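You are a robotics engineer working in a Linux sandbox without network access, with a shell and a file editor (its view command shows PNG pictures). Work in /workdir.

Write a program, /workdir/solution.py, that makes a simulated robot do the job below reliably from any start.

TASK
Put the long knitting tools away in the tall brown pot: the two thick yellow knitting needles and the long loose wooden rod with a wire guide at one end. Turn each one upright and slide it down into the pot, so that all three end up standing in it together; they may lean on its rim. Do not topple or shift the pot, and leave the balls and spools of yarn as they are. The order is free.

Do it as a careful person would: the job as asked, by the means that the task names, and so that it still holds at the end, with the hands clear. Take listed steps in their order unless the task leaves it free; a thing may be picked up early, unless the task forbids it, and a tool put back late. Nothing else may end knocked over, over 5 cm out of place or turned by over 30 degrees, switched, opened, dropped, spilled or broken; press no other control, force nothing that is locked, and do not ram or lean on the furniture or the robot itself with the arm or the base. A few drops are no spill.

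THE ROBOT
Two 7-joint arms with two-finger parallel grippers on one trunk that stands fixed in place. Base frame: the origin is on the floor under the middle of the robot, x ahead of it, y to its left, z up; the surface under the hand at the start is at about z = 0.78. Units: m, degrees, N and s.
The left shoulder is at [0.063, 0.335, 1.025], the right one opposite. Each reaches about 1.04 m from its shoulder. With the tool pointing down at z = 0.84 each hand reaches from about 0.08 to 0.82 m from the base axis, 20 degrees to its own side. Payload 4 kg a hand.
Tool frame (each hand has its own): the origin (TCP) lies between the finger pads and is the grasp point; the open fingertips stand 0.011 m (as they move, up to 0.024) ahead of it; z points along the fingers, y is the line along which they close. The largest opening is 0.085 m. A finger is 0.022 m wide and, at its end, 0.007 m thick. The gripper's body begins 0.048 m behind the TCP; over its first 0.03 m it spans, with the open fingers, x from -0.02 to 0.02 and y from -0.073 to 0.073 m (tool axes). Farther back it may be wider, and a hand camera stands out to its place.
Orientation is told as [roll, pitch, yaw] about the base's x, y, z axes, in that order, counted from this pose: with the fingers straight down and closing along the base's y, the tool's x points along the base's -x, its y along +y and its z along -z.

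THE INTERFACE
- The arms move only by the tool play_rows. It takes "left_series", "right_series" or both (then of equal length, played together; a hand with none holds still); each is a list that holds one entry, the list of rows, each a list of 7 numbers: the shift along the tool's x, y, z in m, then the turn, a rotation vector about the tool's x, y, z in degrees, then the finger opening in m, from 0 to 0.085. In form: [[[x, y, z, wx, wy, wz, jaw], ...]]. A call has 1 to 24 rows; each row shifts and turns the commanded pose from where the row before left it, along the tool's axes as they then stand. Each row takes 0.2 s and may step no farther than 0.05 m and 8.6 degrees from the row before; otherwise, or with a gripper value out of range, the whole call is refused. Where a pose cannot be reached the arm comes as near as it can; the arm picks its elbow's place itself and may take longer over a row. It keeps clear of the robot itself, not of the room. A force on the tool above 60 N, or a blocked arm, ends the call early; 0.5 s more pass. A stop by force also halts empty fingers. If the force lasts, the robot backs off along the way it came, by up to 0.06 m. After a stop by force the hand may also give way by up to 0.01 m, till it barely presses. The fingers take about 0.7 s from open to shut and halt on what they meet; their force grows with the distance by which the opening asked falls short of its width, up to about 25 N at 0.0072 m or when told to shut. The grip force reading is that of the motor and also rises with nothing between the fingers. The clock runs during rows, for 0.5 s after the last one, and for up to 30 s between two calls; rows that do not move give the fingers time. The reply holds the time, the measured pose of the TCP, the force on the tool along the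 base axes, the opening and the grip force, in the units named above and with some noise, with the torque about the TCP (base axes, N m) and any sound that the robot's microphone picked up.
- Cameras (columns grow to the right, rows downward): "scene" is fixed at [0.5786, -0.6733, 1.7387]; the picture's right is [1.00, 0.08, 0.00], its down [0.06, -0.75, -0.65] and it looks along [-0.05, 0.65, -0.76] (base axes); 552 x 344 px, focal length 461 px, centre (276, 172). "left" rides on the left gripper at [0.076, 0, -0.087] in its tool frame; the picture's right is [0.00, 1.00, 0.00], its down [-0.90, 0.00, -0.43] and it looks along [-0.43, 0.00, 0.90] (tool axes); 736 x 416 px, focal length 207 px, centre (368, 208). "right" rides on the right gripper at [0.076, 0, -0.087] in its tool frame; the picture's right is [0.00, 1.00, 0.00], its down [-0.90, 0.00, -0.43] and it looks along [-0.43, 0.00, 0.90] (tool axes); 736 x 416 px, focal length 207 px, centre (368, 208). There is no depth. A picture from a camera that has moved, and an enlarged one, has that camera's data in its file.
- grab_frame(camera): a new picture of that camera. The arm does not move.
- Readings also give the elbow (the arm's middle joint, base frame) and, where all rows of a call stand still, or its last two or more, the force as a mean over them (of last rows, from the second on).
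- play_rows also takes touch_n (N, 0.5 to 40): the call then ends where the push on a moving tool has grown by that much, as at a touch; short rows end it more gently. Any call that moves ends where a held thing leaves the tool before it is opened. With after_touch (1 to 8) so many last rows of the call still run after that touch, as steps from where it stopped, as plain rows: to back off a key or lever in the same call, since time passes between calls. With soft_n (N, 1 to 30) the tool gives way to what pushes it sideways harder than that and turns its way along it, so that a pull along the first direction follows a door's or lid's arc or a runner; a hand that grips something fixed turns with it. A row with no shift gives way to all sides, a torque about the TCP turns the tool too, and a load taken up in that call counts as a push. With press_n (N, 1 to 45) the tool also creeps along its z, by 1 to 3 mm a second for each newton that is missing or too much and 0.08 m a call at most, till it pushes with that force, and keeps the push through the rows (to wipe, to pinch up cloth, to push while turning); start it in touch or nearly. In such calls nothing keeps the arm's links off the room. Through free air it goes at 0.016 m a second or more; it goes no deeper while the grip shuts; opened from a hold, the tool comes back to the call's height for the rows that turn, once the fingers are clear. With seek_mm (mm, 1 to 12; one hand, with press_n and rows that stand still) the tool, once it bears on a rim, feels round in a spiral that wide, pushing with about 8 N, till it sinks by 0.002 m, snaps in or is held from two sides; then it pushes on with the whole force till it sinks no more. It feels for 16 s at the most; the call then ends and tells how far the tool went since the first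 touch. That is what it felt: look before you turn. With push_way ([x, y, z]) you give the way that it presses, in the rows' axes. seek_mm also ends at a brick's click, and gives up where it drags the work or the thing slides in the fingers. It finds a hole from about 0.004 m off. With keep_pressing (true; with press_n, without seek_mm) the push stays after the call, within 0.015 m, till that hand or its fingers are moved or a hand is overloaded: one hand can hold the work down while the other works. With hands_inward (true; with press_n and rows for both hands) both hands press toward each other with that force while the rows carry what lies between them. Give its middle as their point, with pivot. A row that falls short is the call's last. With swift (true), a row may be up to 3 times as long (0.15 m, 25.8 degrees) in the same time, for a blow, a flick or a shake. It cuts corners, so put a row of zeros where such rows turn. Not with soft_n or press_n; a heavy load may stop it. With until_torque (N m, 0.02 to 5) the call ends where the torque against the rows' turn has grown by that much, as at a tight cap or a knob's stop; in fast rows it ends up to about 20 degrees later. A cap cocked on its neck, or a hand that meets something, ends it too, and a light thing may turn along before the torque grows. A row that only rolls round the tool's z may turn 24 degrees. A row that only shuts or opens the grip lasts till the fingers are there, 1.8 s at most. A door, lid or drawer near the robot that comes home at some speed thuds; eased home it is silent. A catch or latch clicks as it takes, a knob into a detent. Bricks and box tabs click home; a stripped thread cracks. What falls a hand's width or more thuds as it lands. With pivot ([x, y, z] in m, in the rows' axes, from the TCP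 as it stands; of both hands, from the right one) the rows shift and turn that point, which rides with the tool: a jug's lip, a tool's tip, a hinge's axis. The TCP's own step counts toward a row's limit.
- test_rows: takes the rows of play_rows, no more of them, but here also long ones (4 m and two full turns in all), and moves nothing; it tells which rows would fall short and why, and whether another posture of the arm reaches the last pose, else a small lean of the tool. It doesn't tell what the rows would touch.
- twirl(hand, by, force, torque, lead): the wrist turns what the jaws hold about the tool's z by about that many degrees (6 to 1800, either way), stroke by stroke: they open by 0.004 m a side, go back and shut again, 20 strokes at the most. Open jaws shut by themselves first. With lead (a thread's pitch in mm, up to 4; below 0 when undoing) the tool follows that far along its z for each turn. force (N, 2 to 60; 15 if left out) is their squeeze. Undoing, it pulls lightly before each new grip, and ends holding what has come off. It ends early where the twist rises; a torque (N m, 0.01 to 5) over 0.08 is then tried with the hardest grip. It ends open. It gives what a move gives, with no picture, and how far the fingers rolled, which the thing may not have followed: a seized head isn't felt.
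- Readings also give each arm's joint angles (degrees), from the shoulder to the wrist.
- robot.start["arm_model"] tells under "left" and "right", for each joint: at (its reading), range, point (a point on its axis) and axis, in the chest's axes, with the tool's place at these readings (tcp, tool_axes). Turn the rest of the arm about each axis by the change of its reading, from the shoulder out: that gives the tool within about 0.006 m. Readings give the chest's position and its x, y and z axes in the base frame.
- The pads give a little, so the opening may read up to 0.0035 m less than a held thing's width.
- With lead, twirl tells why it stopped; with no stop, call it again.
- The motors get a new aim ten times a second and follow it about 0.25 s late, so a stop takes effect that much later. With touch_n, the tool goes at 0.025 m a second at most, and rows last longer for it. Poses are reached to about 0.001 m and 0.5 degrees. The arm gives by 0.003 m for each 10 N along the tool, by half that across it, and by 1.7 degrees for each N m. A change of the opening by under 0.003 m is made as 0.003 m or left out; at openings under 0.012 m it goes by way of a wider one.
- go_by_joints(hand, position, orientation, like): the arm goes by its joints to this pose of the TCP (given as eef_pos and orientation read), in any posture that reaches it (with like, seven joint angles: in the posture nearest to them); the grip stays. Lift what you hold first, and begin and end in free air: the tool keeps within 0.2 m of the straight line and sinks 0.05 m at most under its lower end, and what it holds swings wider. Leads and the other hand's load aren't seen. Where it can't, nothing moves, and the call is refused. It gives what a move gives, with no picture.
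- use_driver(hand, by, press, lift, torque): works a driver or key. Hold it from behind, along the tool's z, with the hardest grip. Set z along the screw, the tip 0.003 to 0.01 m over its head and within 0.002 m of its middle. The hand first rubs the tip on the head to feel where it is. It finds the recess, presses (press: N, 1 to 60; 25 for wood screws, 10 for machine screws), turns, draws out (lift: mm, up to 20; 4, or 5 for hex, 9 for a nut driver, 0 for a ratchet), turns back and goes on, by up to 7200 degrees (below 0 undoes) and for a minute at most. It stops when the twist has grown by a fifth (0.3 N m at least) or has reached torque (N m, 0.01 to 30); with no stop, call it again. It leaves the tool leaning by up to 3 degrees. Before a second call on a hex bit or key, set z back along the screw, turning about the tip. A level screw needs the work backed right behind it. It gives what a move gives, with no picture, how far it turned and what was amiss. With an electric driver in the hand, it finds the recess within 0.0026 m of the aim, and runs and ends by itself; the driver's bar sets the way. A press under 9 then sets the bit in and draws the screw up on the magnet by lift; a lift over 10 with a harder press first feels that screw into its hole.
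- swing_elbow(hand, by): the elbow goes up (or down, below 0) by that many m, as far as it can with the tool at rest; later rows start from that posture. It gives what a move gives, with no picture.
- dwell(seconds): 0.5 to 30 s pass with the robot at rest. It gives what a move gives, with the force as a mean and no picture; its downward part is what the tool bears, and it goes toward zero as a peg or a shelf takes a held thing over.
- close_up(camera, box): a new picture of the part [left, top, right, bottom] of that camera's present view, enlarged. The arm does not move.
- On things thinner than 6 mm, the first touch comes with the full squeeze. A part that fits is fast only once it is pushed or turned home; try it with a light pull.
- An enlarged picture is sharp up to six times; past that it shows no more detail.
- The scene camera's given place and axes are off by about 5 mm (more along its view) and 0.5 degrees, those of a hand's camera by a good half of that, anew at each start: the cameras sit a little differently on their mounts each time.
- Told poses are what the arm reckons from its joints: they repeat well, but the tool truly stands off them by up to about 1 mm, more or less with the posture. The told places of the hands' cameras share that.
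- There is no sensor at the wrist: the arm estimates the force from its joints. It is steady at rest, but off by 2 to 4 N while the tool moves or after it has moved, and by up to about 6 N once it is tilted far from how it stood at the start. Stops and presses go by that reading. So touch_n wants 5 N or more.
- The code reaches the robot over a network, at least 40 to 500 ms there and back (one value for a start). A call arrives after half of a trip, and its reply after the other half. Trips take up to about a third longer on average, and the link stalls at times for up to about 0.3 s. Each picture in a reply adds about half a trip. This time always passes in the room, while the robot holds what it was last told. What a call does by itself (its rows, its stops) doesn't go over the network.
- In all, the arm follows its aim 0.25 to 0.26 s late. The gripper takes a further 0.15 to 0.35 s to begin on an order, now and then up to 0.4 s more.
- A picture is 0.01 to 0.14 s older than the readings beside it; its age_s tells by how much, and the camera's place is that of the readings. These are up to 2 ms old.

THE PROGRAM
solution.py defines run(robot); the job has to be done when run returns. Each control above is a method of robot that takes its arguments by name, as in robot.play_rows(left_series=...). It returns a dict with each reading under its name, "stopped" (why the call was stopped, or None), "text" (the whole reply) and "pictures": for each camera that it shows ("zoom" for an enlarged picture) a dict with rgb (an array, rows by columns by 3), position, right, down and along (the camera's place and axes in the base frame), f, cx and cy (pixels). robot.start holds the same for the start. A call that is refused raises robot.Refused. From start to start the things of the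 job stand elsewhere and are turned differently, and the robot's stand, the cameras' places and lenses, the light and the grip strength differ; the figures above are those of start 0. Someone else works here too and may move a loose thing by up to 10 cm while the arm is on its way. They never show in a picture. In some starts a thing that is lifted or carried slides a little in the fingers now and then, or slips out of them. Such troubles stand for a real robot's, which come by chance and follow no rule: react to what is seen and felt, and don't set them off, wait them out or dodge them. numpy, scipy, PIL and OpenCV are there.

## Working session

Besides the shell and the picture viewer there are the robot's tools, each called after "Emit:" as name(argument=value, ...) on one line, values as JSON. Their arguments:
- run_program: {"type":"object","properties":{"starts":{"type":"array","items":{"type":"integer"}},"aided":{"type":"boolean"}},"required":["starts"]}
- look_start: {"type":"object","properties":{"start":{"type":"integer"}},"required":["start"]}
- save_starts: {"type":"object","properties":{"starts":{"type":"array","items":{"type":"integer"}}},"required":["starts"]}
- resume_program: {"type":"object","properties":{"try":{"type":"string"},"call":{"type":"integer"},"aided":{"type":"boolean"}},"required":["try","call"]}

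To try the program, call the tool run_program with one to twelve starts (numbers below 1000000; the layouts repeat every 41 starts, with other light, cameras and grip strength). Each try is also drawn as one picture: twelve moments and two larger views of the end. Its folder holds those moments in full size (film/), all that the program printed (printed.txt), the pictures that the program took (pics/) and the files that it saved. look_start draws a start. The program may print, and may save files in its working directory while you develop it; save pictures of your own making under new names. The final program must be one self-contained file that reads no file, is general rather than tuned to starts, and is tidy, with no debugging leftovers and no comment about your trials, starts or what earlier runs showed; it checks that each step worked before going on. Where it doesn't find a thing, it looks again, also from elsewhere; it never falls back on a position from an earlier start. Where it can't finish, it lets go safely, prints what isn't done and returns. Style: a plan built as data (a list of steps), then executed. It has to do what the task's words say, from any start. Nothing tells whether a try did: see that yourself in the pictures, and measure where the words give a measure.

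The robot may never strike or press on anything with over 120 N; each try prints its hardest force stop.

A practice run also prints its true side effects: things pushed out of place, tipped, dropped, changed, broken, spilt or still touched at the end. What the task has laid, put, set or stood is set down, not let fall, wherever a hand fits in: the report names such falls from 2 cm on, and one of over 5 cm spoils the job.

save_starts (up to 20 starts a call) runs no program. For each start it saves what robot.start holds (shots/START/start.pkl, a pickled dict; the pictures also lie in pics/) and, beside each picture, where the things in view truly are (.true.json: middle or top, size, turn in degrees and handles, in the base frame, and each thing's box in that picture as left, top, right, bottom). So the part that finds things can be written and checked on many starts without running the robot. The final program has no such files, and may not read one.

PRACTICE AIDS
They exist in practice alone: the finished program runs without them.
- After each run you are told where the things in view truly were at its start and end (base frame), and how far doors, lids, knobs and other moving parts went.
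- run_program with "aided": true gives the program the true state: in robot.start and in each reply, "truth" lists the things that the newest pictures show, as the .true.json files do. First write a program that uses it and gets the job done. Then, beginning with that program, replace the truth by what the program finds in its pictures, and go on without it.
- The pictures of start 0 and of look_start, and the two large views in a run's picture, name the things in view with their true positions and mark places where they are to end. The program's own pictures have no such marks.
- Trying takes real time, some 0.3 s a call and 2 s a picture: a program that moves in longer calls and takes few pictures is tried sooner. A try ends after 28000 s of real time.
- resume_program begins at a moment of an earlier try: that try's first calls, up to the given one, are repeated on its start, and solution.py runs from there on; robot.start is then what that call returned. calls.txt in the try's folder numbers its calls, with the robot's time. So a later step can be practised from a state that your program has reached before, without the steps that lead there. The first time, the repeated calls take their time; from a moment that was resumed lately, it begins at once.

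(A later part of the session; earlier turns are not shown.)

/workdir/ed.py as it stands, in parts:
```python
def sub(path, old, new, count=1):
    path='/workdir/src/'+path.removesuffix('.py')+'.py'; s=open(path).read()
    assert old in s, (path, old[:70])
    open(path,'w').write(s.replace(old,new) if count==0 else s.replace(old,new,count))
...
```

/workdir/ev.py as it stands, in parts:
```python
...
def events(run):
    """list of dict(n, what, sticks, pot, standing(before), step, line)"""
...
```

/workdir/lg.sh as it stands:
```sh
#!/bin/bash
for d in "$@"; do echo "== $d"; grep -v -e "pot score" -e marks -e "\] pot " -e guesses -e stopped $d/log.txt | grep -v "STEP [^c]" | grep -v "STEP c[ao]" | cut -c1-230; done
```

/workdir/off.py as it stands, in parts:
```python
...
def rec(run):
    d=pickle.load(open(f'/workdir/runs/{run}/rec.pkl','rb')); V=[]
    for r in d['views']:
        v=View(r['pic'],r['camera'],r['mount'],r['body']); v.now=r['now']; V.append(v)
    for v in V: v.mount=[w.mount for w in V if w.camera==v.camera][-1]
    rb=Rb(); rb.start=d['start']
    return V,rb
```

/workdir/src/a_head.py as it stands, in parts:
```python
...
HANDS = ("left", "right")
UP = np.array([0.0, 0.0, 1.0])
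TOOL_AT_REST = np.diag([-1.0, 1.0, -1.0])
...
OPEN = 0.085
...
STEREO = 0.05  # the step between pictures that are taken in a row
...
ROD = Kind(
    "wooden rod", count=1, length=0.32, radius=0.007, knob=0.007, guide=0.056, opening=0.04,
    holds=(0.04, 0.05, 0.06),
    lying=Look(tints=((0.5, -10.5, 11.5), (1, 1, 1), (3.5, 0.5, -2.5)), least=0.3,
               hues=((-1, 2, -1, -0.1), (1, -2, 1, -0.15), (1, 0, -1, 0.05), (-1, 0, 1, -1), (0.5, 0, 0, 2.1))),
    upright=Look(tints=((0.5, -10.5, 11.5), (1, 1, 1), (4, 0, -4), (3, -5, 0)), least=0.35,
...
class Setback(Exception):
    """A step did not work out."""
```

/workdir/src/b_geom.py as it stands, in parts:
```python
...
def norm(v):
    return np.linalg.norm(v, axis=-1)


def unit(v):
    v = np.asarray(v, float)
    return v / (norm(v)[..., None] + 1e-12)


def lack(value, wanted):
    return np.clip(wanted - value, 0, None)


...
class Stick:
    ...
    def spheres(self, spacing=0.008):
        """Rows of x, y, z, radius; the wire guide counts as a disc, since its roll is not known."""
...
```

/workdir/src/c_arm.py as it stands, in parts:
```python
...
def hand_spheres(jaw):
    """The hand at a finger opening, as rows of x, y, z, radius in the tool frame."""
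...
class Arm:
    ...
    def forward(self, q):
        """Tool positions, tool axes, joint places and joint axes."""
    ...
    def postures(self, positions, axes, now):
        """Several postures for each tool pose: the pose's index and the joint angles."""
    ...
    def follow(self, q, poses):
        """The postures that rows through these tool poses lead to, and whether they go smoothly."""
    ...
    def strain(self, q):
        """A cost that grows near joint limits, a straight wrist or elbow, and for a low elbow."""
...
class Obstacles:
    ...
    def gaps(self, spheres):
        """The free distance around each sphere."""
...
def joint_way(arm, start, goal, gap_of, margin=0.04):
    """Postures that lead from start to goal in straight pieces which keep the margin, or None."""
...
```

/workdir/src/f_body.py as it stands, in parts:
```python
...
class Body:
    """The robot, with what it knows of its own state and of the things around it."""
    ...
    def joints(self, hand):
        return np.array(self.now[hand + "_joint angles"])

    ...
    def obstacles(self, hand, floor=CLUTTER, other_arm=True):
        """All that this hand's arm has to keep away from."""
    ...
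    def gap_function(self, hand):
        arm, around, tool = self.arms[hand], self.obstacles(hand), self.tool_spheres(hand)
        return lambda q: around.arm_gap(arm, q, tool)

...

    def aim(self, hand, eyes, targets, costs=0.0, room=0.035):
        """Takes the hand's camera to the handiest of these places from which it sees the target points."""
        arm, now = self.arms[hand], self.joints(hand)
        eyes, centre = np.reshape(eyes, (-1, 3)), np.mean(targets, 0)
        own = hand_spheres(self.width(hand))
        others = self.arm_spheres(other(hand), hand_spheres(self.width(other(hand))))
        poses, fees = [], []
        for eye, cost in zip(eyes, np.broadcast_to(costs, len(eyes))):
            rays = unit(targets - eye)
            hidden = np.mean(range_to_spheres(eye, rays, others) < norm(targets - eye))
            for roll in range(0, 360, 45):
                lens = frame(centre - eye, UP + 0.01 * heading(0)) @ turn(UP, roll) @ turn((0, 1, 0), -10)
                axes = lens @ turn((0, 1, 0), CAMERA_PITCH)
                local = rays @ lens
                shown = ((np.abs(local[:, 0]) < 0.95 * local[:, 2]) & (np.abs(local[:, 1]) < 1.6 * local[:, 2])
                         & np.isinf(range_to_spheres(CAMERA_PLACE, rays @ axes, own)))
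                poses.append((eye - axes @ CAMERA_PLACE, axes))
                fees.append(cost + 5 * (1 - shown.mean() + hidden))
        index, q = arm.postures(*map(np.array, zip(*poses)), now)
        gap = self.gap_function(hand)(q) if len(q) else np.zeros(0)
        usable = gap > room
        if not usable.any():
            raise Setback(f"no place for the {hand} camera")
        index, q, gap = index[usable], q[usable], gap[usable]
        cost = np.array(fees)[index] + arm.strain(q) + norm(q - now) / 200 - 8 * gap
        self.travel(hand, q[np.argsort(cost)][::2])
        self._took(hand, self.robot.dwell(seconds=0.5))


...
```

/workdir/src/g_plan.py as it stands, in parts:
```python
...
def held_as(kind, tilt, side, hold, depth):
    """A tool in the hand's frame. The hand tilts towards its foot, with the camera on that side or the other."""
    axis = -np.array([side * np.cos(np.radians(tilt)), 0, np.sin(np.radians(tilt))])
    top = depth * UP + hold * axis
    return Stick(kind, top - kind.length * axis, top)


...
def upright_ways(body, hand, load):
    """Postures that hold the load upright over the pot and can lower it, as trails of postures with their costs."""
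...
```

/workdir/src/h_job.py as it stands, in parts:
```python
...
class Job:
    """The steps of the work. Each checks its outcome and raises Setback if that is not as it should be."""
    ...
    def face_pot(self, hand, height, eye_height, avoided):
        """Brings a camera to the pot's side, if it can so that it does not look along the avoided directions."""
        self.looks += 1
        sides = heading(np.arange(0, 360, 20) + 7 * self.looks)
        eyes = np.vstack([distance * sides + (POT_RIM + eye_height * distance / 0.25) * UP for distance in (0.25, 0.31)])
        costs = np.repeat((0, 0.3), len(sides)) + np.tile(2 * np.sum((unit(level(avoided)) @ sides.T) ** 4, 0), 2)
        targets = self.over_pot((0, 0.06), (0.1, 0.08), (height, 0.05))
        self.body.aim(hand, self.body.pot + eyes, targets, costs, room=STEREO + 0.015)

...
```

Emit:
run_program(starts=[21,20,24,25,26,27,28,29])

```text
start 21: the program ran to its end; ended at 340 s after 206 calls; force stops 0; side effects: none; picture: runs/017_start21/film.png
truly, at the start (base frame, m): thick knitting needle middle [0.864, 0.018, 0.862], turned 137.0 degrees; needle pot middle [0.44, -0.16, 0.88], turned -90.0 degrees; thick knitting needle middle [0.837, -0.003, 0.844], turned -48.0 degrees; thread-guide mast middle [0.326, 0.084, 0.785], turned -65.0 degrees
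truly, at the end (base frame, m): thick knitting needle middle [0.467, -0.183, 0.979], turned -113.0 degrees; needle pot middle [0.44, -0.16, 0.88], turned -90.0 degrees; thick knitting needle middle [0.422, -0.189, 0.975], turned 59.0 degrees; thread-guide mast middle [0.437, -0.134, 0.942], turned -21.0 degrees; lever of the button press middle [0.543, 0.732, 1.087], turned to -0.0 degrees (shut 0.0, open 62.0)
truly, parts that move: kitchen scale tare button slides from 0 (shut) to 2 (open) mm: -0 at the start, -0 to -0 on the way, -0 at the end; lever of the button press turns from 0 (shut) to 62 (open) degrees: -0 at the start, -0 to -0 on the way, -0 at the end
All three tools stand in the pot.

start 20: the program ran to its end; ended at 432 s after 256 calls; force stops 0; side effects: none; picture: runs/017_start20/film.png
truly, at the start (base frame, m): thick knitting needle middle [0.864, 0.068, 0.862], turned 137.0 degrees; needle pot middle [0.44, -0.11, 0.88], turned -90.0 degrees; thick knitting needle middle [0.837, 0.047, 0.844], turned -48.0 degrees; thread-guide mast middle [0.326, 0.134, 0.785], turned -65.0 degrees; ball of ladder ribbon middle [0.613, 0.154, 0.833], turned 75.0 degrees
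truly, at the end (base frame, m): thick knitting needle middle [0.474, -0.121, 0.979], turned -113.0 degrees; needle pot middle [0.44, -0.11, 0.88], turned -90.0 degrees; thick knitting needle middle [0.476, -0.114, 0.983], turned 72.0 degrees; thread-guide mast middle [0.423, -0.13, 0.94], turned 7.0 degrees; lever of the button press middle [0.543, 0.782, 1.087], turned to -0.0 degrees (shut 0.0, open 62.0)
truly, parts that move: kitchen scale tare button slides from 0 (shut) to 2 (open) mm: -0 at the start, -0 to -0 on the way, -0 at the end; lever of the button press turns from 0 (shut) to 62 (open) degrees: -0 at the start, -0 to -0 on the way, -0 at the end
Looking again: no place for the left camera.
Looking again: no place for the left camera.
Looking again: no place for the left camera.
Looking again: no place for the left camera.
Looking again: no place for the left camera.
Setback: the tool could not be brought over the pot.
REFUSED left [-21.4  11.7  -5.4  79.2 -39.5  93.9  23.8] [ -9.4121  58.5402 -19.6837  79.9894 -66.7174  98.8074  41.8055]
REFUSED left [-15.406   35.1201 -12.5418  79.5947 -53.1087  96.3537  32.8027] [ -9.4121  58.5402 -19.6837  79.9894 -66.7174  98.8074  41.8055]
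REFUSED left [-12.409   46.8301 -16.1128  79.7921 -59.913   97.5805  37.3041] [ -9.4121  58.5402 -19.6837  79.9894 -66.7174  98.8074  41.8055]
All three tools stand in the pot.

start 24: the program ran to its end; ended at 339 s after 192 calls; force stops 0; side effects: none; picture: runs/017_start24/film.png
truly, at the start (base frame, m): thick knitting needle middle [0.864, 0.018, 0.862], turned 137.0 degrees; needle pot middle [0.44, -0.16, 0.88], turned -90.0 degrees; thick knitting needle middle [0.837, -0.003, 0.844], turned -48.0 degrees; thread-guide mast middle [0.326, 0.084, 0.785], turned -65.0 degrees
truly, at the end (base frame, m): thick knitting needle middle [0.475, -0.168, 0.98], turned -115.0 degrees; needle pot middle [0.44, -0.16, 0.88], turned -90.0 degrees; thick knitting needle middle [0.408, -0.173, 0.976], turned 75.0 degrees; thread-guide mast middle [0.437, -0.139, 0.94], turned -6.0 degrees
truly, parts that move: kitchen scale tare button slides from 0 (shut) to 2 (open) mm: -0 at the start, -0 to -0 on the way, -0 at the end; lever of the button press turns from 0 (shut) to 62 (open) degrees: -0 at the start, -0 to -0 on the way, -0 at the end
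All three tools stand in the pot.

start 25: the program ran to its end; ended at 332 s after 195 calls; force stops 0; side effects: none; picture: runs/017_start25/film.png
truly, at the start (base frame, m): thick knitting needle middle [0.864, 0.068, 0.862], turned 137.0 degrees; needle pot middle [0.44, -0.11, 0.88], turned -90.0 degrees; thick knitting needle middle [0.837, 0.047, 0.844], turned -48.0 degrees; thread-guide mast middle [0.326, 0.134, 0.785], turned -65.0 degrees
truly, at the end (base frame, m): thick knitting needle middle [0.472, -0.124, 0.979], turned -101.0 degrees; needle pot middle [0.44, -0.11, 0.88], turned -90.0 degrees; thick knitting needle middle [0.425, -0.141, 0.975], turned 66.0 degrees; thread-guide mast middle [0.417, -0.093, 0.939], turned 12.0 degrees
truly, parts that move: kitchen scale tare button slides from 0 (shut) to 2 (open) mm: -0 at the start, -0 to -0 on the way, -0 at the end; lever of the button press turns from 0 (shut) to 62 (open) degrees: -0 at the start, -0 to -0 on the way, -0 at the end
All three tools stand in the pot.

start 26: the program ran to its end; ended at 372 s after 220 calls; force stops 0; side effects: none; picture: runs/017_start26/film.png
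truly, at the start (base frame, m): thick knitting needle middle [0.864, 0.018, 0.862], turned 137.0 degrees; needle pot middle [0.44, -0.16, 0.88], turned -90.0 degrees; thick knitting needle middle [0.837, -0.003, 0.844], turned -48.0 degrees; thread-guide mast middle [0.326, 0.084, 0.785], turned -65.0 degrees; ball of ladder ribbon middle [0.613, 0.104, 0.833], turned 75.0 degrees
truly, at the end (base frame, m): thick knitting needle middle [0.468, -0.183, 0.98], turned -113.0 degrees; needle pot middle [0.44, -0.16, 0.88], turned -90.0 degrees; thick knitting needle middle [0.41, -0.175, 0.976], turned 44.0 degrees; thread-guide mast middle [0.433, -0.135, 0.941], turned 5.0 degrees; lever of the button press middle [0.543, 0.732, 1.087], turned to -0.0 degrees (shut 0.0, open 62.0)
truly, parts that move: kitchen scale tare button slides from 0 (shut) to 2 (open) mm: -0 at the start, -0 to -0 on the way, -0 at the end; lever of the button press turns from 0 (shut) to 62 (open) degrees: -0 at the start, -0 to -0 on the way, -0 at the end
Setback: not all of the tools were found.
All three tools stand in the pot.

start 27: the program ran to its end; ended at 382 s after 211 calls; force stops 0; side effects: none; picture: runs/017_start27/film.png
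truly, at the start (base frame, m): thick knitting needle middle [0.864, -0.032, 0.862], turned 137.0 degrees; needle pot middle [0.44, -0.21, 0.88], turned -90.0 degrees; thick knitting needle middle [0.837, -0.053, 0.844], turned -48.0 degrees; thread-guide mast middle [0.326, 0.034, 0.785], turned -65.0 degrees; ball of ladder ribbon middle [0.613, 0.054, 0.833], turned 75.0 degrees
truly, at the end (base frame, m): thick knitting needle middle [0.45, -0.244, 0.98], turned -51.0 degrees; needle pot middle [0.44, -0.21, 0.88], turned -90.0 degrees; thick knitting needle middle [0.406, -0.22, 0.978], turned 63.0 degrees; thread-guide mast middle [0.427, -0.185, 0.939], turned -6.0 degrees
truly, parts that move: kitchen scale tare button slides from 0 (shut) to 2 (open) mm: -0 at the start, -0 to -0 on the way, -0 at the end; lever of the button press turns from 0 (shut) to 62 (open) degrees: -0 at the start, -0 to -0 on the way, -0 at the end; ram of the button press slides from 0 (shut) to 48 (open) mm: 0 at the start, 0 to 0 on the way, 0 at the end
All three tools stand in the pot.

start 28: the program ran to its end; ended at 378 s after 193 calls; force stops 0; side effects: none; picture: runs/017_start28/film.png
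truly, at the start (base frame, m): thick knitting needle middle [0.864, 0.068, 0.862], turned 137.0 degrees; needle pot middle [0.44, -0.11, 0.88], turned -90.0 degrees; thick knitting needle middle [0.837, 0.047, 0.844], turned -48.0 degrees; thread-guide mast middle [0.326, 0.134, 0.785], turned -65.0 degrees; ball of ladder ribbon middle [0.613, 0.154, 0.833], turned 75.0 degrees
truly, at the end (base frame, m): thick knitting needle middle [0.473, -0.122, 0.979], turned -112.0 degrees; needle pot middle [0.44, -0.11, 0.88], turned -90.0 degrees; thick knitting needle middle [0.436, -0.145, 0.978], turned 50.0 degrees; thread-guide mast middle [0.411, -0.107, 0.939], turned 9.0 degrees
truly, parts that move: kitchen scale tare button slides from 0 (shut) to 2 (open) mm: -0 at the start, -0 to -0 on the way, -0 at the end; lever of the button press turns from 0 (shut) to 62 (open) degrees: -0 at the start, -0 to -0 on the way, -0 at the end
All three tools stand in the pot.

start 29: the program ran to its end; ended at 312 s after 192 calls; force stops 0; side effects: none; picture: runs/017_start29/film.png
truly, at the start (base frame, m): thick knitting needle middle [0.914, -0.032, 0.862], turned 137.0 degrees; needle pot middle [0.49, -0.21, 0.88], turned -90.0 degrees; thick knitting needle middle [0.887, -0.053, 0.844], turned -48.0 degrees; thread-guide mast middle [0.376, 0.034, 0.785], turned -65.0 degrees
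truly, at the end (base frame, m): thick knitting needle middle [0.52, -0.226, 0.974], turned -138.0 degrees; needle pot middle [0.491, -0.21, 0.88], turned -92.0 degrees; thick knitting needle middle [0.456, -0.203, 0.98], turned 68.0 degrees; thread-guide mast middle [0.48, -0.198, 0.944], turned -21.0 degrees
truly, parts that move: ram of the button press slides from 0 (shut) to 48 (open) mm: 0 at the start, 0 to 0 on the way, 0 at the end; kitchen scale tare button slides from 0 (shut) to 2 (open) mm: -0 at the start, -0 to -0 on the way, -0 at the end; zero key of the counter slides from 0 (shut) to 2 (open) mm: -0 at the start, -0 to -0 on the way, -0 at the end; lever of the button press turns from 0 (shut) to 62 (open) degrees: -0 at the start, -0 to -0 on the way, -0 at the end
All three tools stand in the pot.
```

```bash
cd /workdir && ./lg.sh runs/017_start20 runs/017_start26 runs/017_start29
```

```text
== runs/017_start20
[6 cpu 10] lying <kni foot [1.007 0.216 0.866] top [ 0.739 -0.059  0.855] h -134 el -2> <kni foot [1.    0.158 0.896] top [ 0.694 -0.05   0.794] h -146 el -15> <woo foot [0.476 0.194 0.787] top [0.185 0.059 0.787] h -155 el -0>
[6 cpu 10] STEP choose 18.9
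[6 cpu 13] grasp right (35, 1, 0.05)  down 0.8 own 0.39 total 0.66 [ 17.7069  36.9343  10.1145  79.2859 -42.4593  40.1064  61.918 ]
[9 cpu 15] close <kni foot [ 0.733 -0.067  0.854] top [1.    0.208 0.867] h 46 el 2> <kni foot [ 0.676 -0.06   0.779] top [0.981 0.144 0.892] h 34 el 17>
[9 cpu 20] grasp right (35, 1, 0.03)  down 0.8 own 0.45 total 0.51 [ 15.188   33.9523   8.9748  85.4035 -45.055   38.3896  67.4551]
[10 cpu 20] recheck 0.75 [-0.003  -0.0013 -0.0001] [-0.0017 -0.0025 -0.0001]
[10 cpu 20] left 0.001229983841743665 [ 0.0009  0.0006 -0.0005]
[10 cpu 20] width 0.0067
[13 cpu 21] held <kni foot [ 0.442 -0.109  1.024] top [ 0.439 -0.108  1.408] h 156 el 90> [ 0.      0.0006 -0.0115] [-0.0035  0.001  -0.0115]
[13 cpu 22] way in [-0.018  0.006  0.785] [-0.002 -0.002  0.98 ] [ 0.0287 -0.0104  0.98  ] room 0.015026334038989727 0.005 0.08
[14 cpu 22] glance 0.73 [ 0.0003  0.     -0.    ] [-0.0001 -0.      0.    ]
[15 cpu 22] glance 0.9 [ 0.0013 -0.0003  0.0064] [ 0.0009 -0.0002  0.0054]
[15 cpu 22] down [-0.02    0.0077  0.7785]
[19 cpu 23] standing <kni foot [ 0.428 -0.104  0.8  ] top [ 0.523 -0.137  1.171] h -19 el 75> [1, 0]
[19 cpu 23] STEP choose 116.2
[19 cpu 26] grasp right (25, 1, 0.05) low down 0.67 own 2.7 total 3.48 [ -2.4929  35.1826  -0.821   89.8555 -61.031   50.1075  73.3908]
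[22 cpu 29] close <kni foot [ 0.682 -0.058  0.788] top [0.988 0.15  0.894] h 34 el 16>
[22 cpu 33] grasp right (25, 1, 0.135)  down 0.59 own 1.47 total 2.41 [ -2.2022  54.9173  -2.4119  56.553  -56.6699  66.1296  55.5301]
[23 cpu 33] recheck 0.88 [ 0.0004 -0.0004 -0.0004] [-0.0011  0.001   0.001 ]
[23 cpu 33] left 0.000245741288880675 [ 0.     -0.0001  0.0002]
[23 cpu 33] width 0.0067
[26 cpu 35] held <kni foot [ 0.444 -0.109  1.015] top [ 0.437 -0.105  1.399] h 154 el 89> [ 0.0011 -0.0007 -0.0204] [-0.006   0.0034 -0.0205]
[26 cpu 36] way in [0.01  0.022 0.785] [-0.002  0.014  0.98 ] [0.0142 0.007  0.98  ] room 0.009833908052810852 0.005 0.020516365824393933
[27 cpu 36] glance 0.87 [-0.0002 -0.0003  0.006 ] [-0.0008 -0.      0.006 ]
[28 cpu 36] glance 0.86 [-0.0004 -0.0003  0.0065] [-0.0001 -0.0004  0.0055]
[28 cpu 36] down [0.0111 0.0216 0.7771]
[32 cpu 37] standing <kni foot [ 0.451 -0.093  0.8  ] top [ 0.501 -0.14   1.178] h -43 el 80> <kni foot [ 0.432 -0.104  0.8  ] top [ 0.522 -0.141  1.172] h -22 el 75> [2, 0]
[32 cpu 37] STEP choose 213.9
[32 cpu 40] grasp right (0, 1, 0.06) low down 1.0 own 1.99 total 3.55 [ 64.2544  24.8174  -3.095   94.0549   1.4812  61.1621 -42.8774]
[35 cpu 42] close <woo foot [0.189 0.06  0.787] top [0.48  0.196 0.788] h 25 el 0>
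[35 cpu 44] grasp right (0, 1, 0.06) low down 1.0 own 1.98 total 3.19 [ 63.6524  25.0733  -3.6463  93.6146   1.8936  61.2351 -42.9778]
[36 cpu 44] recheck 0.86 [-0.0029 -0.0009 -0.    ] [-0.0028 -0.001  -0.    ]
[36 cpu 44] left 0.004480749538504387 [-0.0004 -0.     -0.0035]
[36 cpu 44] width 0.0127
[36 cpu 46] SETBACK no place for the left camera
[36 cpu 46] SETBACK no place for the left camera
[36 cpu 47] SETBACK no place for the left camera
[36 cpu 48] SETBACK no place for the left camera
[36 cpu 48] SETBACK no place for the left camera
[36 cpu 48] SETBACK the tool could not be brought over the pot
[40 cpu 54] lying <woo foot [0.478 0.194 0.788] top [0.186 0.058 0.787] h -155 el -0>
[43 cpu 57] standing <kni foot [ 0.428 -0.111  0.797] top [ 0.521 -0.137  1.169] h -15 el 75> <kni foot [ 0.445 -0.098  0.797] top [ 0.501 -0.136  1.175] h -34 el 80> [2, 0]
[43 cpu 57] STEP choose 326.8
[43 cpu 60] grasp left (12, -1, 0.05) low down 0.98 own 2.28 total 4.07 [ 41.1451  10.8509 -37.6082 119.6407  22.1427  56.6554  63.5713]
[46 cpu 61] close <woo foot [0.48  0.193 0.789] top [0.188 0.059 0.788] h -155 el -0>
[46 cpu 63] grasp left (12, -1, 0.05) low down 0.98 own 2.27 total 3.62 [ 39.6753  10.9409 -38.978  119.6863  22.5721  56.7195  63.7272]
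[47 cpu 63] recheck 0.85 [ 0.0023  0.0021 -0.    ] [ 0.0025  0.0018 -0.    ]
[47 cpu 63] left 0.005502406186303294 [ 0.0003 -0.0008 -0.0026]
[47 cpu 63] width 0.0132
[50 cpu 65] held <woo foot [ 0.443 -0.11   1.035] top [ 0.443 -0.109  1.355] h 82 el 90> [ 0.0002 -0.0028  0.0002] [ 0.0005 -0.002  -0.0008]
[50 cpu 66] way in [-0.01   0.022  0.785] [-0.022 -0.002  0.98 ] [-0.0207 -0.0174  0.98  ] room 0.0059092779656254825 0.003242517614459493 0.022326196797409388
[51 cpu 66] glance 0.68 [ 0.0012  0.0021 -0.0214] [ 0.0012  0.0019 -0.0204]
[52 cpu 66] glance 0.82 [-0.0011 -0.0016  0.0204] [-0.0012 -0.0027  0.0213]
[52 cpu 66] down [-0.0115  0.0204  0.781 ]
[56 cpu 68] standing <kni foot [ 0.428 -0.099  0.797] top [ 0.518 -0.134  1.169] h -21 el 75> <kni foot [ 0.449 -0.098  0.791] top [ 0.5   -0.136  1.17 ] h -37 el 80> <woo foot [ 0.435 -0.084  0.796] top [ 0.426 -0.173  1.104] h -
[56 cpu 68] END 432.3
== runs/017_start26
[6 cpu 9] lying <kni foot [1.005 0.164 0.868] top [ 0.738 -0.111  0.857] h -134 el -2> <woo foot [0.477 0.143 0.789] top [0.185 0.008 0.788] h -155 el -0>
[6 cpu 9] SETBACK not all of the tools were found
[10 cpu 15] lying <kni foot [1.005 0.165 0.87 ] top [ 0.738 -0.111  0.854] h -134 el -2> <kni foot [0.997 0.106 0.898] top [ 0.693 -0.098  0.782] h -146 el -18> <woo foot [0.478 0.143 0.79 ] top [0.187 0.009 0.789] h -155 el -0>
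[13 cpu 15] standing [0, 0]
[13 cpu 15] STEP choose 64.8
[13 cpu 19] grasp right (35, 1, 0.07)  down 0.8 own 0.33 total 0.59 [  9.36    37.4767   3.3824  78.4702 -39.5383  40.2471  64.0908]
[16 cpu 23] close <kni foot [ 0.735 -0.117  0.855] top [1.001 0.159 0.868] h 46 el 2> <kni foot [ 0.681 -0.108  0.789] top [0.987 0.099 0.893] h 34 el 16>
[16 cpu 26] grasp right (35, 1, 0.03)  down 0.8 own 0.45 total 0.51 [  4.1221  33.473   -0.09    85.7635 -39.6858  38.6379  68.5585]
[17 cpu 26] recheck 0.74 [-0.0025 -0.0017 -0.0001] [-0.0016 -0.0026 -0.0001]
[17 cpu 26] left 0.0007417417956729872 [-0.0002 -0.0001 -0.0007]
[17 cpu 26] width 0.0067
[20 cpu 28] held <kni foot [ 0.441 -0.159  1.033] top [ 0.441 -0.159  1.417] h 0 el 90> [-0.0015 -0.0006 -0.0025] [-0.0021 -0.0002 -0.0025]
[20 cpu 29] way in [-0.014  0.014  0.785] [ 0.002 -0.002  0.98 ] [ 0.0234 -0.0196  0.98  ] room 0.014201010126776673 0.005 0.08
[21 cpu 29] glance 0.82 [ 0.0001  0.     -0.    ] [ 0.0002  0.     -0.    ]
[22 cpu 29] glance 0.89 [-0.0006  0.0002 -0.0025] [-0.0002  0.0003 -0.0035]
[22 cpu 29] down [-0.0139  0.0146  0.7868]
[26 cpu 29] standing <kni foot [ 0.43  -0.15   0.794] top [ 0.504 -0.215  1.165] h -42 el 75> [1, 0]
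[26 cpu 29] STEP choose 154.0
[26 cpu 32] grasp right (25, 1, 0.135)  down 0.59 own 1.54 total 2.86 [ -8.7831  54.1505  -7.9466  53.1582 -50.0532  70.2777  52.3565]
[29 cpu 36] close <kni foot [ 0.694 -0.103  0.799] top [1.    0.106 0.899] h 34 el 15>
[29 cpu 41] grasp right (25, 1, 0.135)  down 0.6 own 1.0 total 1.92 [ -8.5559  58.373  -10.1291  49.3097 -47.3844  69.3125  51.1677]
[30 cpu 41] recheck 0.88 [0.017  0.0112 0.0052] [0.0169 0.0113 0.0053]
[30 cpu 41] left 0.0017150520314149255 [ 0.0001 -0.0014 -0.001 ]
[30 cpu 41] width 0.0067
[33 cpu 44] held <kni foot [ 0.441 -0.162  1.032] top [ 0.439 -0.16   1.416] h 129 el 90> [ 0.0004 -0.0008 -0.0025] [-0.0008  0.0004 -0.0025]
[33 cpu 45] way in [0.01  0.022 0.785] [0.01  0.014 0.98 ] [-0.0026 -0.0062  0.98  ] room 0.009833908052810852 0.005 0.022449334351424953
[34 cpu 45] glance 0.87 [ 0. -0. -0.] [ 0.0006 -0.0006 -0.    ]
[35 cpu 45] glance 0.87 [ 0.0006 -0.0012  0.0125] [ 0.0001 -0.0007  0.0115]
[35 cpu 45] down [0.01   0.0231 0.7806]
[39 cpu 46] standing <kni foot [ 0.46  -0.139  0.797] top [ 0.36  -0.213  1.16 ] h -143 el 71> <kni foot [ 0.432 -0.15   0.8  ] top [ 0.506 -0.215  1.171] h -42 el 75> [2, 0]
[39 cpu 46] STEP choose 256.1
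[39 cpu 49] grasp left (0, 1, 0.04) low down 1.0 own 1.98 total 3.04 [ 34.6476  14.8584 -33.369  112.0306  10.1982  55.9134 -97.6431]
[42 cpu 50] close <woo foot [0.188 0.011 0.788] top [0.48  0.145 0.787] h 25 el -0>
[42 cpu 52] grasp left (0, 1, 0.04) low down 1.0 own 1.97 total 2.53 [ 35.9091  14.3659 -30.6607 112.4385   8.7773  55.4539 -95.4331]
[43 cpu 52] recheck 0.84 [-0.0027 -0.0013  0.    ] [-0.0028 -0.0011  0.    ]
[43 cpu 52] left 0.004323101911075943 [-0.0005 -0.0003 -0.0037]
[43 cpu 52] width 0.0127
[46 cpu 55] held <woo foot [ 0.442 -0.16   1.035] top [ 0.442 -0.162  1.355] h -90 el 90> [ 0.0002 -0.001   0.0001] [ 0.0002 -0.0019 -0.0009]
[46 cpu 56] way in [ 0.022 -0.002  0.785] [0.018 0.014 0.98 ] [0.0113 0.0203 0.98  ] room 0.005196491498017242 0.004630740847803375 0.04739018748388397
[47 cpu 56] glance 0.84 [ 0.0003 -0.0023 -0.0154] [ 0.0003 -0.0012 -0.0144]
[48 cpu 56] glance 0.88 [-0.      0.0002  0.0025] [-0.0001  0.0003  0.0035]
[48 cpu 56] down [ 0.0226 -0.0041  0.7806]
[52 cpu 58] standing <kni foot [ 0.43  -0.148  0.788] top [ 0.503 -0.214  1.16 ] h -42 el 75> <kni foot [ 0.457 -0.135  0.8  ] top [ 0.358 -0.214  1.162] h -141 el 71> <woo foot [ 0.476 -0.142  0.779] top [ 0.401 -0.116  1.09 ] h 
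[52 cpu 58] END 372.2
== runs/017_start29
[6 cpu 9] lying <kni foot [1.054 0.112 0.867] top [ 0.787 -0.164  0.856] h -134 el -2> <kni foot [1.048 0.055 0.895] top [ 0.74  -0.152  0.796] h -146 el -15> <woo foot [0.525 0.092 0.789] top [ 0.233 -0.043  0.788] h -155 el -0>
[6 cpu 9] STEP choose 18.9
[6 cpu 11] grasp right (35, 1, 0.05)  down 0.8 own 0.39 total 0.63 [  6.0471  41.6261  10.6827  70.1166 -44.4915  50.0735  70.0833]
[9 cpu 14] close <kni foot [1.048 0.106 0.867] top [ 0.781 -0.171  0.855] h -134 el -2> <kni foot [ 0.727 -0.161  0.789] top [1.034 0.046 0.891] h 34 el 15>
[9 cpu 17] grasp right (35, 1, 0.03)  down 0.8 own 0.45 total 0.49 [  2.0811  39.0693   7.1383  75.5059 -44.1656  47.9885  73.8476]
[10 cpu 18] recheck 0.78 [-0.0009  0.0009  0.    ] [ 0.0001 -0.0001 -0.    ]
[10 cpu 18] left 0.0008735956872023614 [-0.0003  0.0004 -0.0007]
[10 cpu 18] width 0.0068
[13 cpu 19] held <kni foot [ 0.498 -0.212  1.033] top [ 0.486 -0.209  1.417] h 163 el 88> [ 0.0065 -0.0026 -0.0023] [-0.0054  0.001  -0.0025]
[13 cpu 20] way in [-0.014  0.014  0.785] [-0.002  0.002  0.98 ] [ 0.0234 -0.0196  0.98  ] room 0.014201010126776673 0.005 0.08
[14 cpu 20] glance 0.9 [-0.0002  0.0004 -0.009 ] [-0.0005  0.0005 -0.009 ]
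[15 cpu 20] glance 0.9 [ 0.0001  0.0001 -0.0025] [-0.0004  0.0002 -0.0035]
[15 cpu 20] down [-0.0148  0.015   0.7908]
[19 cpu 21] standing <kni foot [ 0.463 -0.188  0.797] top [ 0.568 -0.274  1.156] h -39 el 69> [1, 0]
[19 cpu 21] STEP choose 111.5
[19 cpu 23] grasp right (25, 1, 0.07) low down 0.59 own 2.87 total 4.04 [-16.5695  55.4335  -6.1583  50.053  -49.6886  78.7662  55.9567]
[22 cpu 25] close <kni foot [ 0.73  -0.157  0.787] top [1.037 0.048 0.894] h 34 el 16>
[22 cpu 28] grasp right (25, 1, 0.135)  down 0.59 own 2.04 total 4.4 [-21.1193  71.7871 -54.1749  33.6182  -2.4109  71.7134  35.4778]
[23 cpu 28] recheck 0.89 [ 0.0002 -0.0002 -0.0002] [-0.0004  0.0004  0.0004]
[23 cpu 28] left 0.0015924996690564932 [0.0004 0.0015 0.0003]
[23 cpu 28] width 0.0068
[26 cpu 31] held <kni foot [ 0.492 -0.214  1.021] top [ 0.481 -0.206  1.405] h 145 el 88> [ 0.0024 -0.0017 -0.0142] [-0.0089  0.0052 -0.0144]
[26 cpu 31] way in [0.01  0.022 0.785] [0.006 0.018 0.98 ] [-0.0122  0.009   0.98  ] room 0.008993326201667387 0.0049690898521541 0.03124544047278594
[27 cpu 32] glance 0.84 [ 0.0002 -0.     -0.003 ] [ 0.0003 -0.0001 -0.003 ]
[28 cpu 32] glance 0.88 [-0.0001 -0.0002  0.0095] [ 0.     -0.0003  0.0085]
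[28 cpu 32] down [0.0115 0.0221 0.7846]
[32 cpu 33] standing <kni foot [ 0.506 -0.191  0.797] top [ 0.408 -0.215  1.168] h -166 el 75> <kni foot [ 0.466 -0.185  0.8  ] top [ 0.574 -0.267  1.159] h -37 el 69> [2, 0]
[32 cpu 33] STEP choose 206.2
[32 cpu 36] grasp left (0, -1, 0.04) low down 1.0 own 2.19 total 3.16 [ 45.6796  21.5465 -18.7488 100.72     8.0781  59.0299  87.7867]
[35 cpu 38] close <woo foot [0.524 0.093 0.788] top [ 0.233 -0.042  0.787] h -155 el -0>
[35 cpu 40] grasp left (0, -1, 0.04) low down 1.0 own 2.18 total 2.8 [ 44.4315  21.7128 -20.6986 101.0455   9.1924  58.8468  86.6266]
[36 cpu 40] recheck 0.88 [0.0052 0.0031 0.    ] [0.0052 0.003  0.    ]
[36 cpu 40] left 0.005438706211020727 [ 0.0003 -0.0005 -0.0026]
[36 cpu 40] width 0.0129
[39 cpu 42] held <woo foot [ 0.485 -0.222  1.036] top [ 0.492 -0.209  1.355] h 60 el 87> [-0.0063 -0.0112  0.0012] [ 0.0008  0.0013 -0.0001]
[39 cpu 43] way in [-0.022 -0.01   0.785] [-0.006 -0.01   0.98 ] [-0.0007  0.0083  0.98  ] room 0.009833908052810862 0.002241043789694556 0.020888532559248336
[40 cpu 43] glance 0.87 [-0.001   0.0004 -0.0155] [-0.0007  0.0008 -0.0145]
[41 cpu 43] glance 0.87 [-0.0008 -0.0013 -0.0004] [ 0.     -0.      0.0005]
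[41 cpu 43] down [-0.0215 -0.0093  0.7907]
[45 cpu 45] standing <kni foot [ 0.465 -0.186  0.794] top [ 0.573 -0.266  1.154] h -37 el 70> <kni foot [ 0.506 -0.189  0.8  ] top [ 0.406 -0.218  1.17 ] h -164 el 74> <woo foot [ 0.47  -0.227  0.782] top [ 0.501 -0.182  1.098] h 
[45 cpu 45] END 311.8
```

View /workdir/runs/017_start20/film.png

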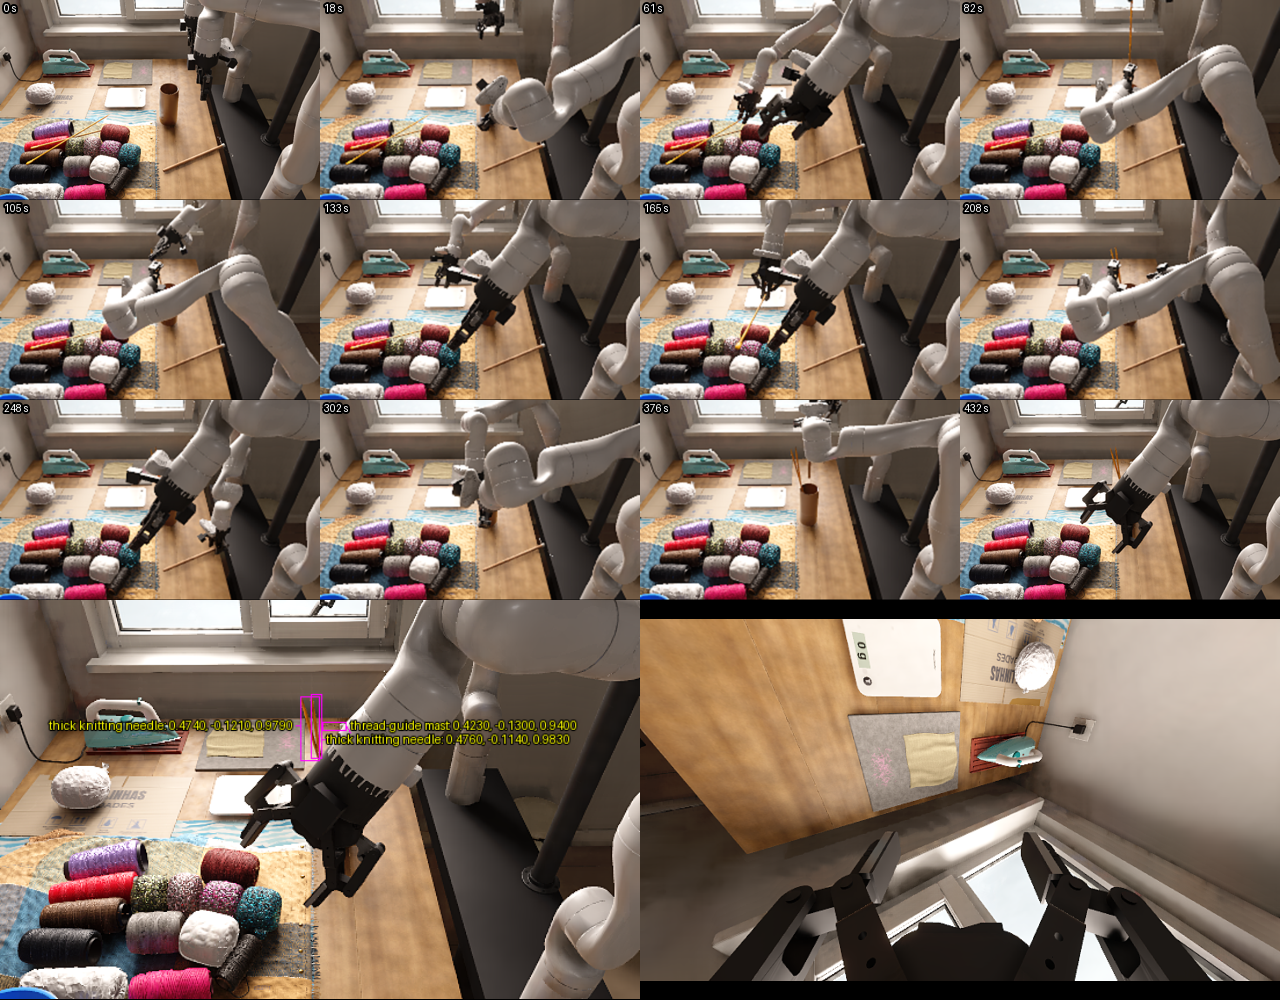

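```bash
cd /workdir && grep -n "" runs/017_start20/calls.txt | sed -n '150,185p' | cut -c1-260; cat off.py; cat t44.py
```

```text
150:150 251.8 s play_rows
151:151 254.3 s play_rows
152:152 257.5 s go_by_joints
153:153 260.1 s go_by_joints
154:154 262.9 s go_by_joints
155:155 269.0 s go_by_joints
156:156 271.1 s go_by_joints
157:157 273.4 s go_by_joints
158:158 275.6 s go_by_joints
159:159 284.8 s play_rows
160:160 286.2 s play_rows
161:161 287.9 s play_rows
162:162 289.7 s play_rows
163:163 291.4 s play_rows
164:164 294.1 s go_by_joints
165:165 295.2 s dwell
166:166 295.3 s grab_frame
167:167 297.6 s go_by_joints
168:168 298.7 s dwell
169:169 298.8 s grab_frame
170:170 301.6 s go_by_joints
171:171 304.4 s go_by_joints
172:172 305.4 s dwell
173:173 305.5 s grab_frame
174:174 308.3 s go_by_joints
175:175 309.4 s dwell
176:176 309.5 s grab_frame
177:177 316.2 s go_by_joints
178:178 317.6 s go_by_joints
179:179 318.7 s go_by_joints
180:180 319.7 s go_by_joints
181:181 320.8 s dwell
182:182 321.8 s play_rows
183:183 322.6 s play_rows
184:184 322.7 s close_up
185:185 324.1 s play_rows
import pickle,glob,time,numpy as np,os
np.set_printoptions(precision=3,suppress=True,linewidth=200)
def core(parts=('a_head','b_geom','c_arm','d_view','e_find','f_body','g_plan','h_job')):
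    g={'__name__':'__main__','RECORD':lambda *a:0,'LOG':lambda *a:(print(*a) if os.environ.get('V') else None)}
    for p in parts:
        f=f'/workdir/src/{p}.py'
        if os.path.exists(f): exec(compile(open(f).read(),f,'exec'),g)
    return g
G=core(); globals().update({k:v for k,v in G.items() if not k.startswith('__')})
SETS=sorted(glob.glob('/workdir/runs/00[89]_*/data.pkl'))
def load(f,calib=True,n=7):
    d=pickle.load(open(f,'rb')); cal=Calibration(); V=[]
    for tag,cam,pic,body,truth in d['views']:
        v=View(pic,cam,cal.mounts[cam],body); v.tag=tag; V.append(v)
    c=f.replace('data.pkl','mount.pkl')
    if calib=='cache' and os.path.exists(c):
        for h,m in pickle.load(open(c,'rb')).items(): cal.mounts[h][:]=m
    elif calib:
        for v in V[:n]: cal.add(v)
        cal.solve(); pickle.dump(cal.mounts,open(c,'wb'))
    pot=np.array([x for x in d['truth'] if 'pot' in x['name']][0]['centre'])
    return V,cal,pot-[.44,-.16,.88]

def truth_sticks(off):
    def mk(kind,c,h,sl):
        a=heading(h)*np.cos(np.radians(sl))+UP*np.sin(np.radians(sl)); c=np.array(c)+off
        f=c+a*(.201 if kind is NEEDLE else .15); return Stick(kind,f,f-a*kind.length)
    return mk(NEEDLE,(.864,.018,.862),46,1.6),mk(NEEDLE,(.837,-.003,.844),34.3,14.8),mk(ROD,(.332,.0765,.787),24.9,0)
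def show(s,off=0):
    a=s.axis if s.axis[0]>0 else -s.axis
    return f"{s.middle-off} h={np.degrees(np.arctan2(a[1],a[0])):.1f} sl={np.degrees(np.arcsin(a[2])):.1f}"
class Rb:
    class Refused(Exception): pass
def rec(run):
    d=pickle.load(open(f'/workdir/runs/{run}/rec.pkl','rb')); V=[]
    for r in d['views']:
        v=View(r['pic'],r['camera'],r['mount'],r['body']); v.now=r['now']; V.append(v)
    for v in V: v.mount=[w.mount for w in V if w.camera==v.camera][-1]
    rb=Rb(); rb.start=d['start']
    return V,rb
# simulate the lean planning over the three tools for recorded hover poses
from ev import *
import sys
ang=lambda v:int(np.degrees(np.arctan2(v[1],v[0])))
last=None
def L(*a):
    global last; last=a
G['LOG']=L
for run in sorted(os.listdir('runs')):
    if run[:3] not in sys.argv[1:]: continue
    V,rb=rec(run); E=events(run); b=Body(rb); out=[]; seen=set()
    hs={}
    for e in E:
        if e['what']=='held': hs.setdefault(len(e['standing']),e)
    for k in range(3):
        e=hs.get(k)
        if k==2:
            ways=[upright_ways(b,h,held_as(ROD,0,1,0.04,0.013))[1] for h in HANDS]; out.append('rod ways '+str([(len(w),round(float(w.min(initial=9)),2)) for w in ways]))
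            break
        if e is None: break
        b.now=V[e['n']-1].now; b.pot=e['pot']; hand=other(V[e['n']-1].camera); b.load[hand]=e['sticks'][0].seen_from(*b.pose(hand))
        w=way_in(b,hand,[NEEDLE,ROD][k:])
        if w is None: out.append('NONE'); break
        d=unit(unit(level(w[2]-w[0]))-unit(level(w[0])))
        out.append(f"hand {ang(-b.pose(hand)[1][:,2]):4d} fall {ang(-w[0]):4d} lean {ang(w[2]-w[0]):4d} {norm(level(w[2]-w[0])):.3f} room {last[5]:.3f} {last[6]:.3f} {last[7]:.3f}")
        f=b.pot-0.032*d+POT_FLOOR*UP; b.standing.append(Stick(NEEDLE,f,b.pot+0.037*d+POT_RIM*UP).slid(f,0)); b.load[hand]=None
    print(run.ljust(12),np.round(E[0]['pot'][:2],2),' | '.join(out))
```

```bash
cd /workdir && cat > t48.py <<'E'
from ev import *
V,rb=rec('017_start20'); E=events('017_start20')
e=[e for e in E if e['what']=='standing'][1]
b=Body(rb); b.pot=e['pot']; b.standing=e['sticks']; b.now=dict(V[35].now)
ang=lambda v:int(np.degrees(np.arctan2(v[1],v[0])))
for hand in HANDS:
    load=held_as(ROD,0,1,.06,.0185)
    tr,c=upright_ways(b,hand,load)
    o=np.argsort(c+norm(tr[:,0]-b.joints(hand))/400)[:8]
    print(hand,len(c))
    for i in o:
        p,a,pl,_=b.arms[hand].forward(tr[i,0]); print('  ',round(c[i],2),ang(-a[0][:,2]),tr[i,0].round(),pl[0,3],pl[0,5])
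hand='right'; load=held_as(ROD,0,1,.06,.0185); tr,c=upright_ways(b,hand,load); i=np.argmin(c+norm(tr[:,0]-b.joints(hand))/400)
b.reserved[hand]=list(b.arms[hand].spheres(tr[i],hand_spheres(.04))+(0,0,0,.02))
p,a,_,_=b.arms[hand].forward(tr[i,0]); b.now['right_joint angles']=tr[i,0]; b.now['right_eef_pos']=p[0]; b.now['right_orientation']=Rotation.from_matrix(a[0]@TOOL_AT_REST).as_euler('xyz',degrees=True); b.load[hand]=load
g=b.gap_function('left'); print('gap now',g(b.joints('left')[None]), b.joints('left'))
sp=b.arms['left'].spheres(b.joints('left'),hand_spheres(OPEN))[0]; print(b.obstacles('left').gaps(sp)[:14])
E
python3 t48.py
```

```text
left 9
   0.9 89 [ -8.  19. -31.  99. -91.  66. -63.] [0.189 0.354 1.424] [0.442 0.22  1.295]
   0.9 89 [ -8.  19. -32.  99. -91.  66. -63.] [0.19  0.355 1.424] [0.442 0.22  1.295]
   1.07 90 [  33.   16.   22.  100. -100.   82.  -65.] [0.162 0.27  1.428] [0.442 0.22  1.295]
   1.19 104 [   2.    7.  -22.  112. -109.   55.  -55.] [0.11  0.334 1.442] [0.358 0.209 1.295]
   1.2 104 [  -5.    8.  -31.  111. -109.   54.  -54.] [0.113 0.341 1.442] [0.358 0.209 1.295]
   1.12 90 [ 30.  16.  18. 100.  80. -81. 115.] [0.164 0.276 1.429] [0.443 0.22  1.295]
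   1.31 105 [ -39.   27.  -85.  111. -106.   28.  -41.] [0.196 0.456 1.402] [0.357 0.209 1.295]
   1.53 104 [  45.    6.   26.  113. -110.   61.  -57.] [0.096 0.302 1.443] [0.358 0.209 1.295]
right 1
   1.43 135 [ 74.  26.   4.  84.  79. 113.  68.] [ 0.114 -0.155  1.403] [0.211 0.124 1.295]
gap now [0.047] [-10.6  -0.1   1.4  75.3   0.   69.8  28.5]
[0.047 0.052 0.08  0.08  0.08  0.08  0.08  0.08  0.08  0.08  0.08  0.08  0.08  0.08 ]
```

```bash
cd /workdir && cp -r src src_bak4 && cat ed.py && python3 - <<'E'
from ed import *
sub('f_body','''    def aim(self, hand, eyes, targets, costs=0.0, room=0.035):
        """Takes the hand's camera to the handiest of these places from which it sees the target points."""
        arm, now = self.arms[hand], self.joints(hand)
''','''    def aim(self, hand, eyes, targets, costs, sidestep=0.0):
        """Takes the hand's camera to the handiest of these places from which it sees the target points, with room
        for a step to either side."""
        arm, now, gap_of = self.arms[hand], self.joints(hand), self.gap_function(hand)
''')
sub('f_body','''        index, q = arm.postures(*map(np.array, zip(*poses)), now)
        gap = self.gap_function(hand)(q) if len(q) else np.zeros(0)
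        usable = gap > room
        if not usable.any():
            raise Setback(f"no place for the {hand} camera")
        index, q, gap = index[usable], q[usable], gap[usable]
        cost = np.array(fees)[index] + arm.strain(q) + norm(q - now) / 200 - 8 * gap
        self.travel(hand, q[np.argsort(cost)][::2])
''','''        positions, axes = map(np.array, zip(*poses))
        index, q = arm.postures(positions, axes, now)
        if not len(q):
            raise Setback(f"no place for the {hand} camera")
        gap = gap_of(q)
        cost = np.array(fees)[index] + arm.strain(q) + norm(q - now) / 200 - 8 * gap + 100 * lack(gap, 0.06)
        best = np.argsort(cost)[:150]
        positions, axes = positions[index[best]], axes[index[best]]
        aside = sidestep * unit(np.cross(UP, centre - positions))
        trails, smooth = arm.follow(q[best], [(positions + side * aside, axes) for side in (-1, 0, 1)])
        self.travel(hand, q[best][smooth & (gap_of(trails).min(1) > 0.025)][::2])
''')
sub('h_job','costs, room=STEREO + 0.015)','costs, STEREO)')
E
cat >> t48.py <<'E'
job=Job(rb); job.body=b
def travel(h,goals):
    print(len(goals)); 
    for q in goals[:6]:
        w=joint_way(b.arms[h],b.joints(h),q,b.gap_function(h)); p,a,_,_=b.arms[h].forward(q); print(q.round(),p[0],g(q[None]),None if w is None else len(w))
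    raise SystemExit
b.travel=travel
t=time.time()
try: job.face_pot('left',.3,.19,[np.cross(UP,a[0][:,1])])
finally: print(time.time()-t)
E
python3 t48.py | tail -9
```

```text
def sub(path, old, new, count=1):
    path='/workdir/src/'+path.removesuffix('.py')+'.py'; s=open(path).read()
    assert old in s, (path, old[:70])
    open(path,'w').write(s.replace(old,new) if count==0 else s.replace(old,new,count))
def cut(path, a, b, new):
    path='/workdir/src/'+path.removesuffix('.py')+'.py'; s=open(path).read(); i=s.index(a); j=s.index(b,i) if b else len(s)
    open(path,'w').write(s[:i]+new+s[j:])
[0.047 0.052 0.08  0.08  0.08  0.08  0.08  0.08  0.08  0.08  0.08  0.08  0.08  0.08 ]
20
[-30.  28. -32.  90. -57.  84.  27.] [0.479 0.105 1.183] [0.047] 1
[-45.  38. -63.  89. -42.  71.  16.] [0.479 0.105 1.183] [0.047] 1
[-20.  37. -17.  88. -66.  95.  82.] [0.496 0.11  1.15 ] [0.046] 1
[-12.  24.  -4.  90. -66.  94.  32.] [0.479 0.105 1.183] [0.043] 1
[-29.  41. -33.  87. -58.  89. 163.] [0.489 0.112 1.149] [0.047] 1
[-20.  26. -28.  74. -49.  90. -33.] [0.488 0.09  1.217] [0.047] 1
0.9462909698486328
```

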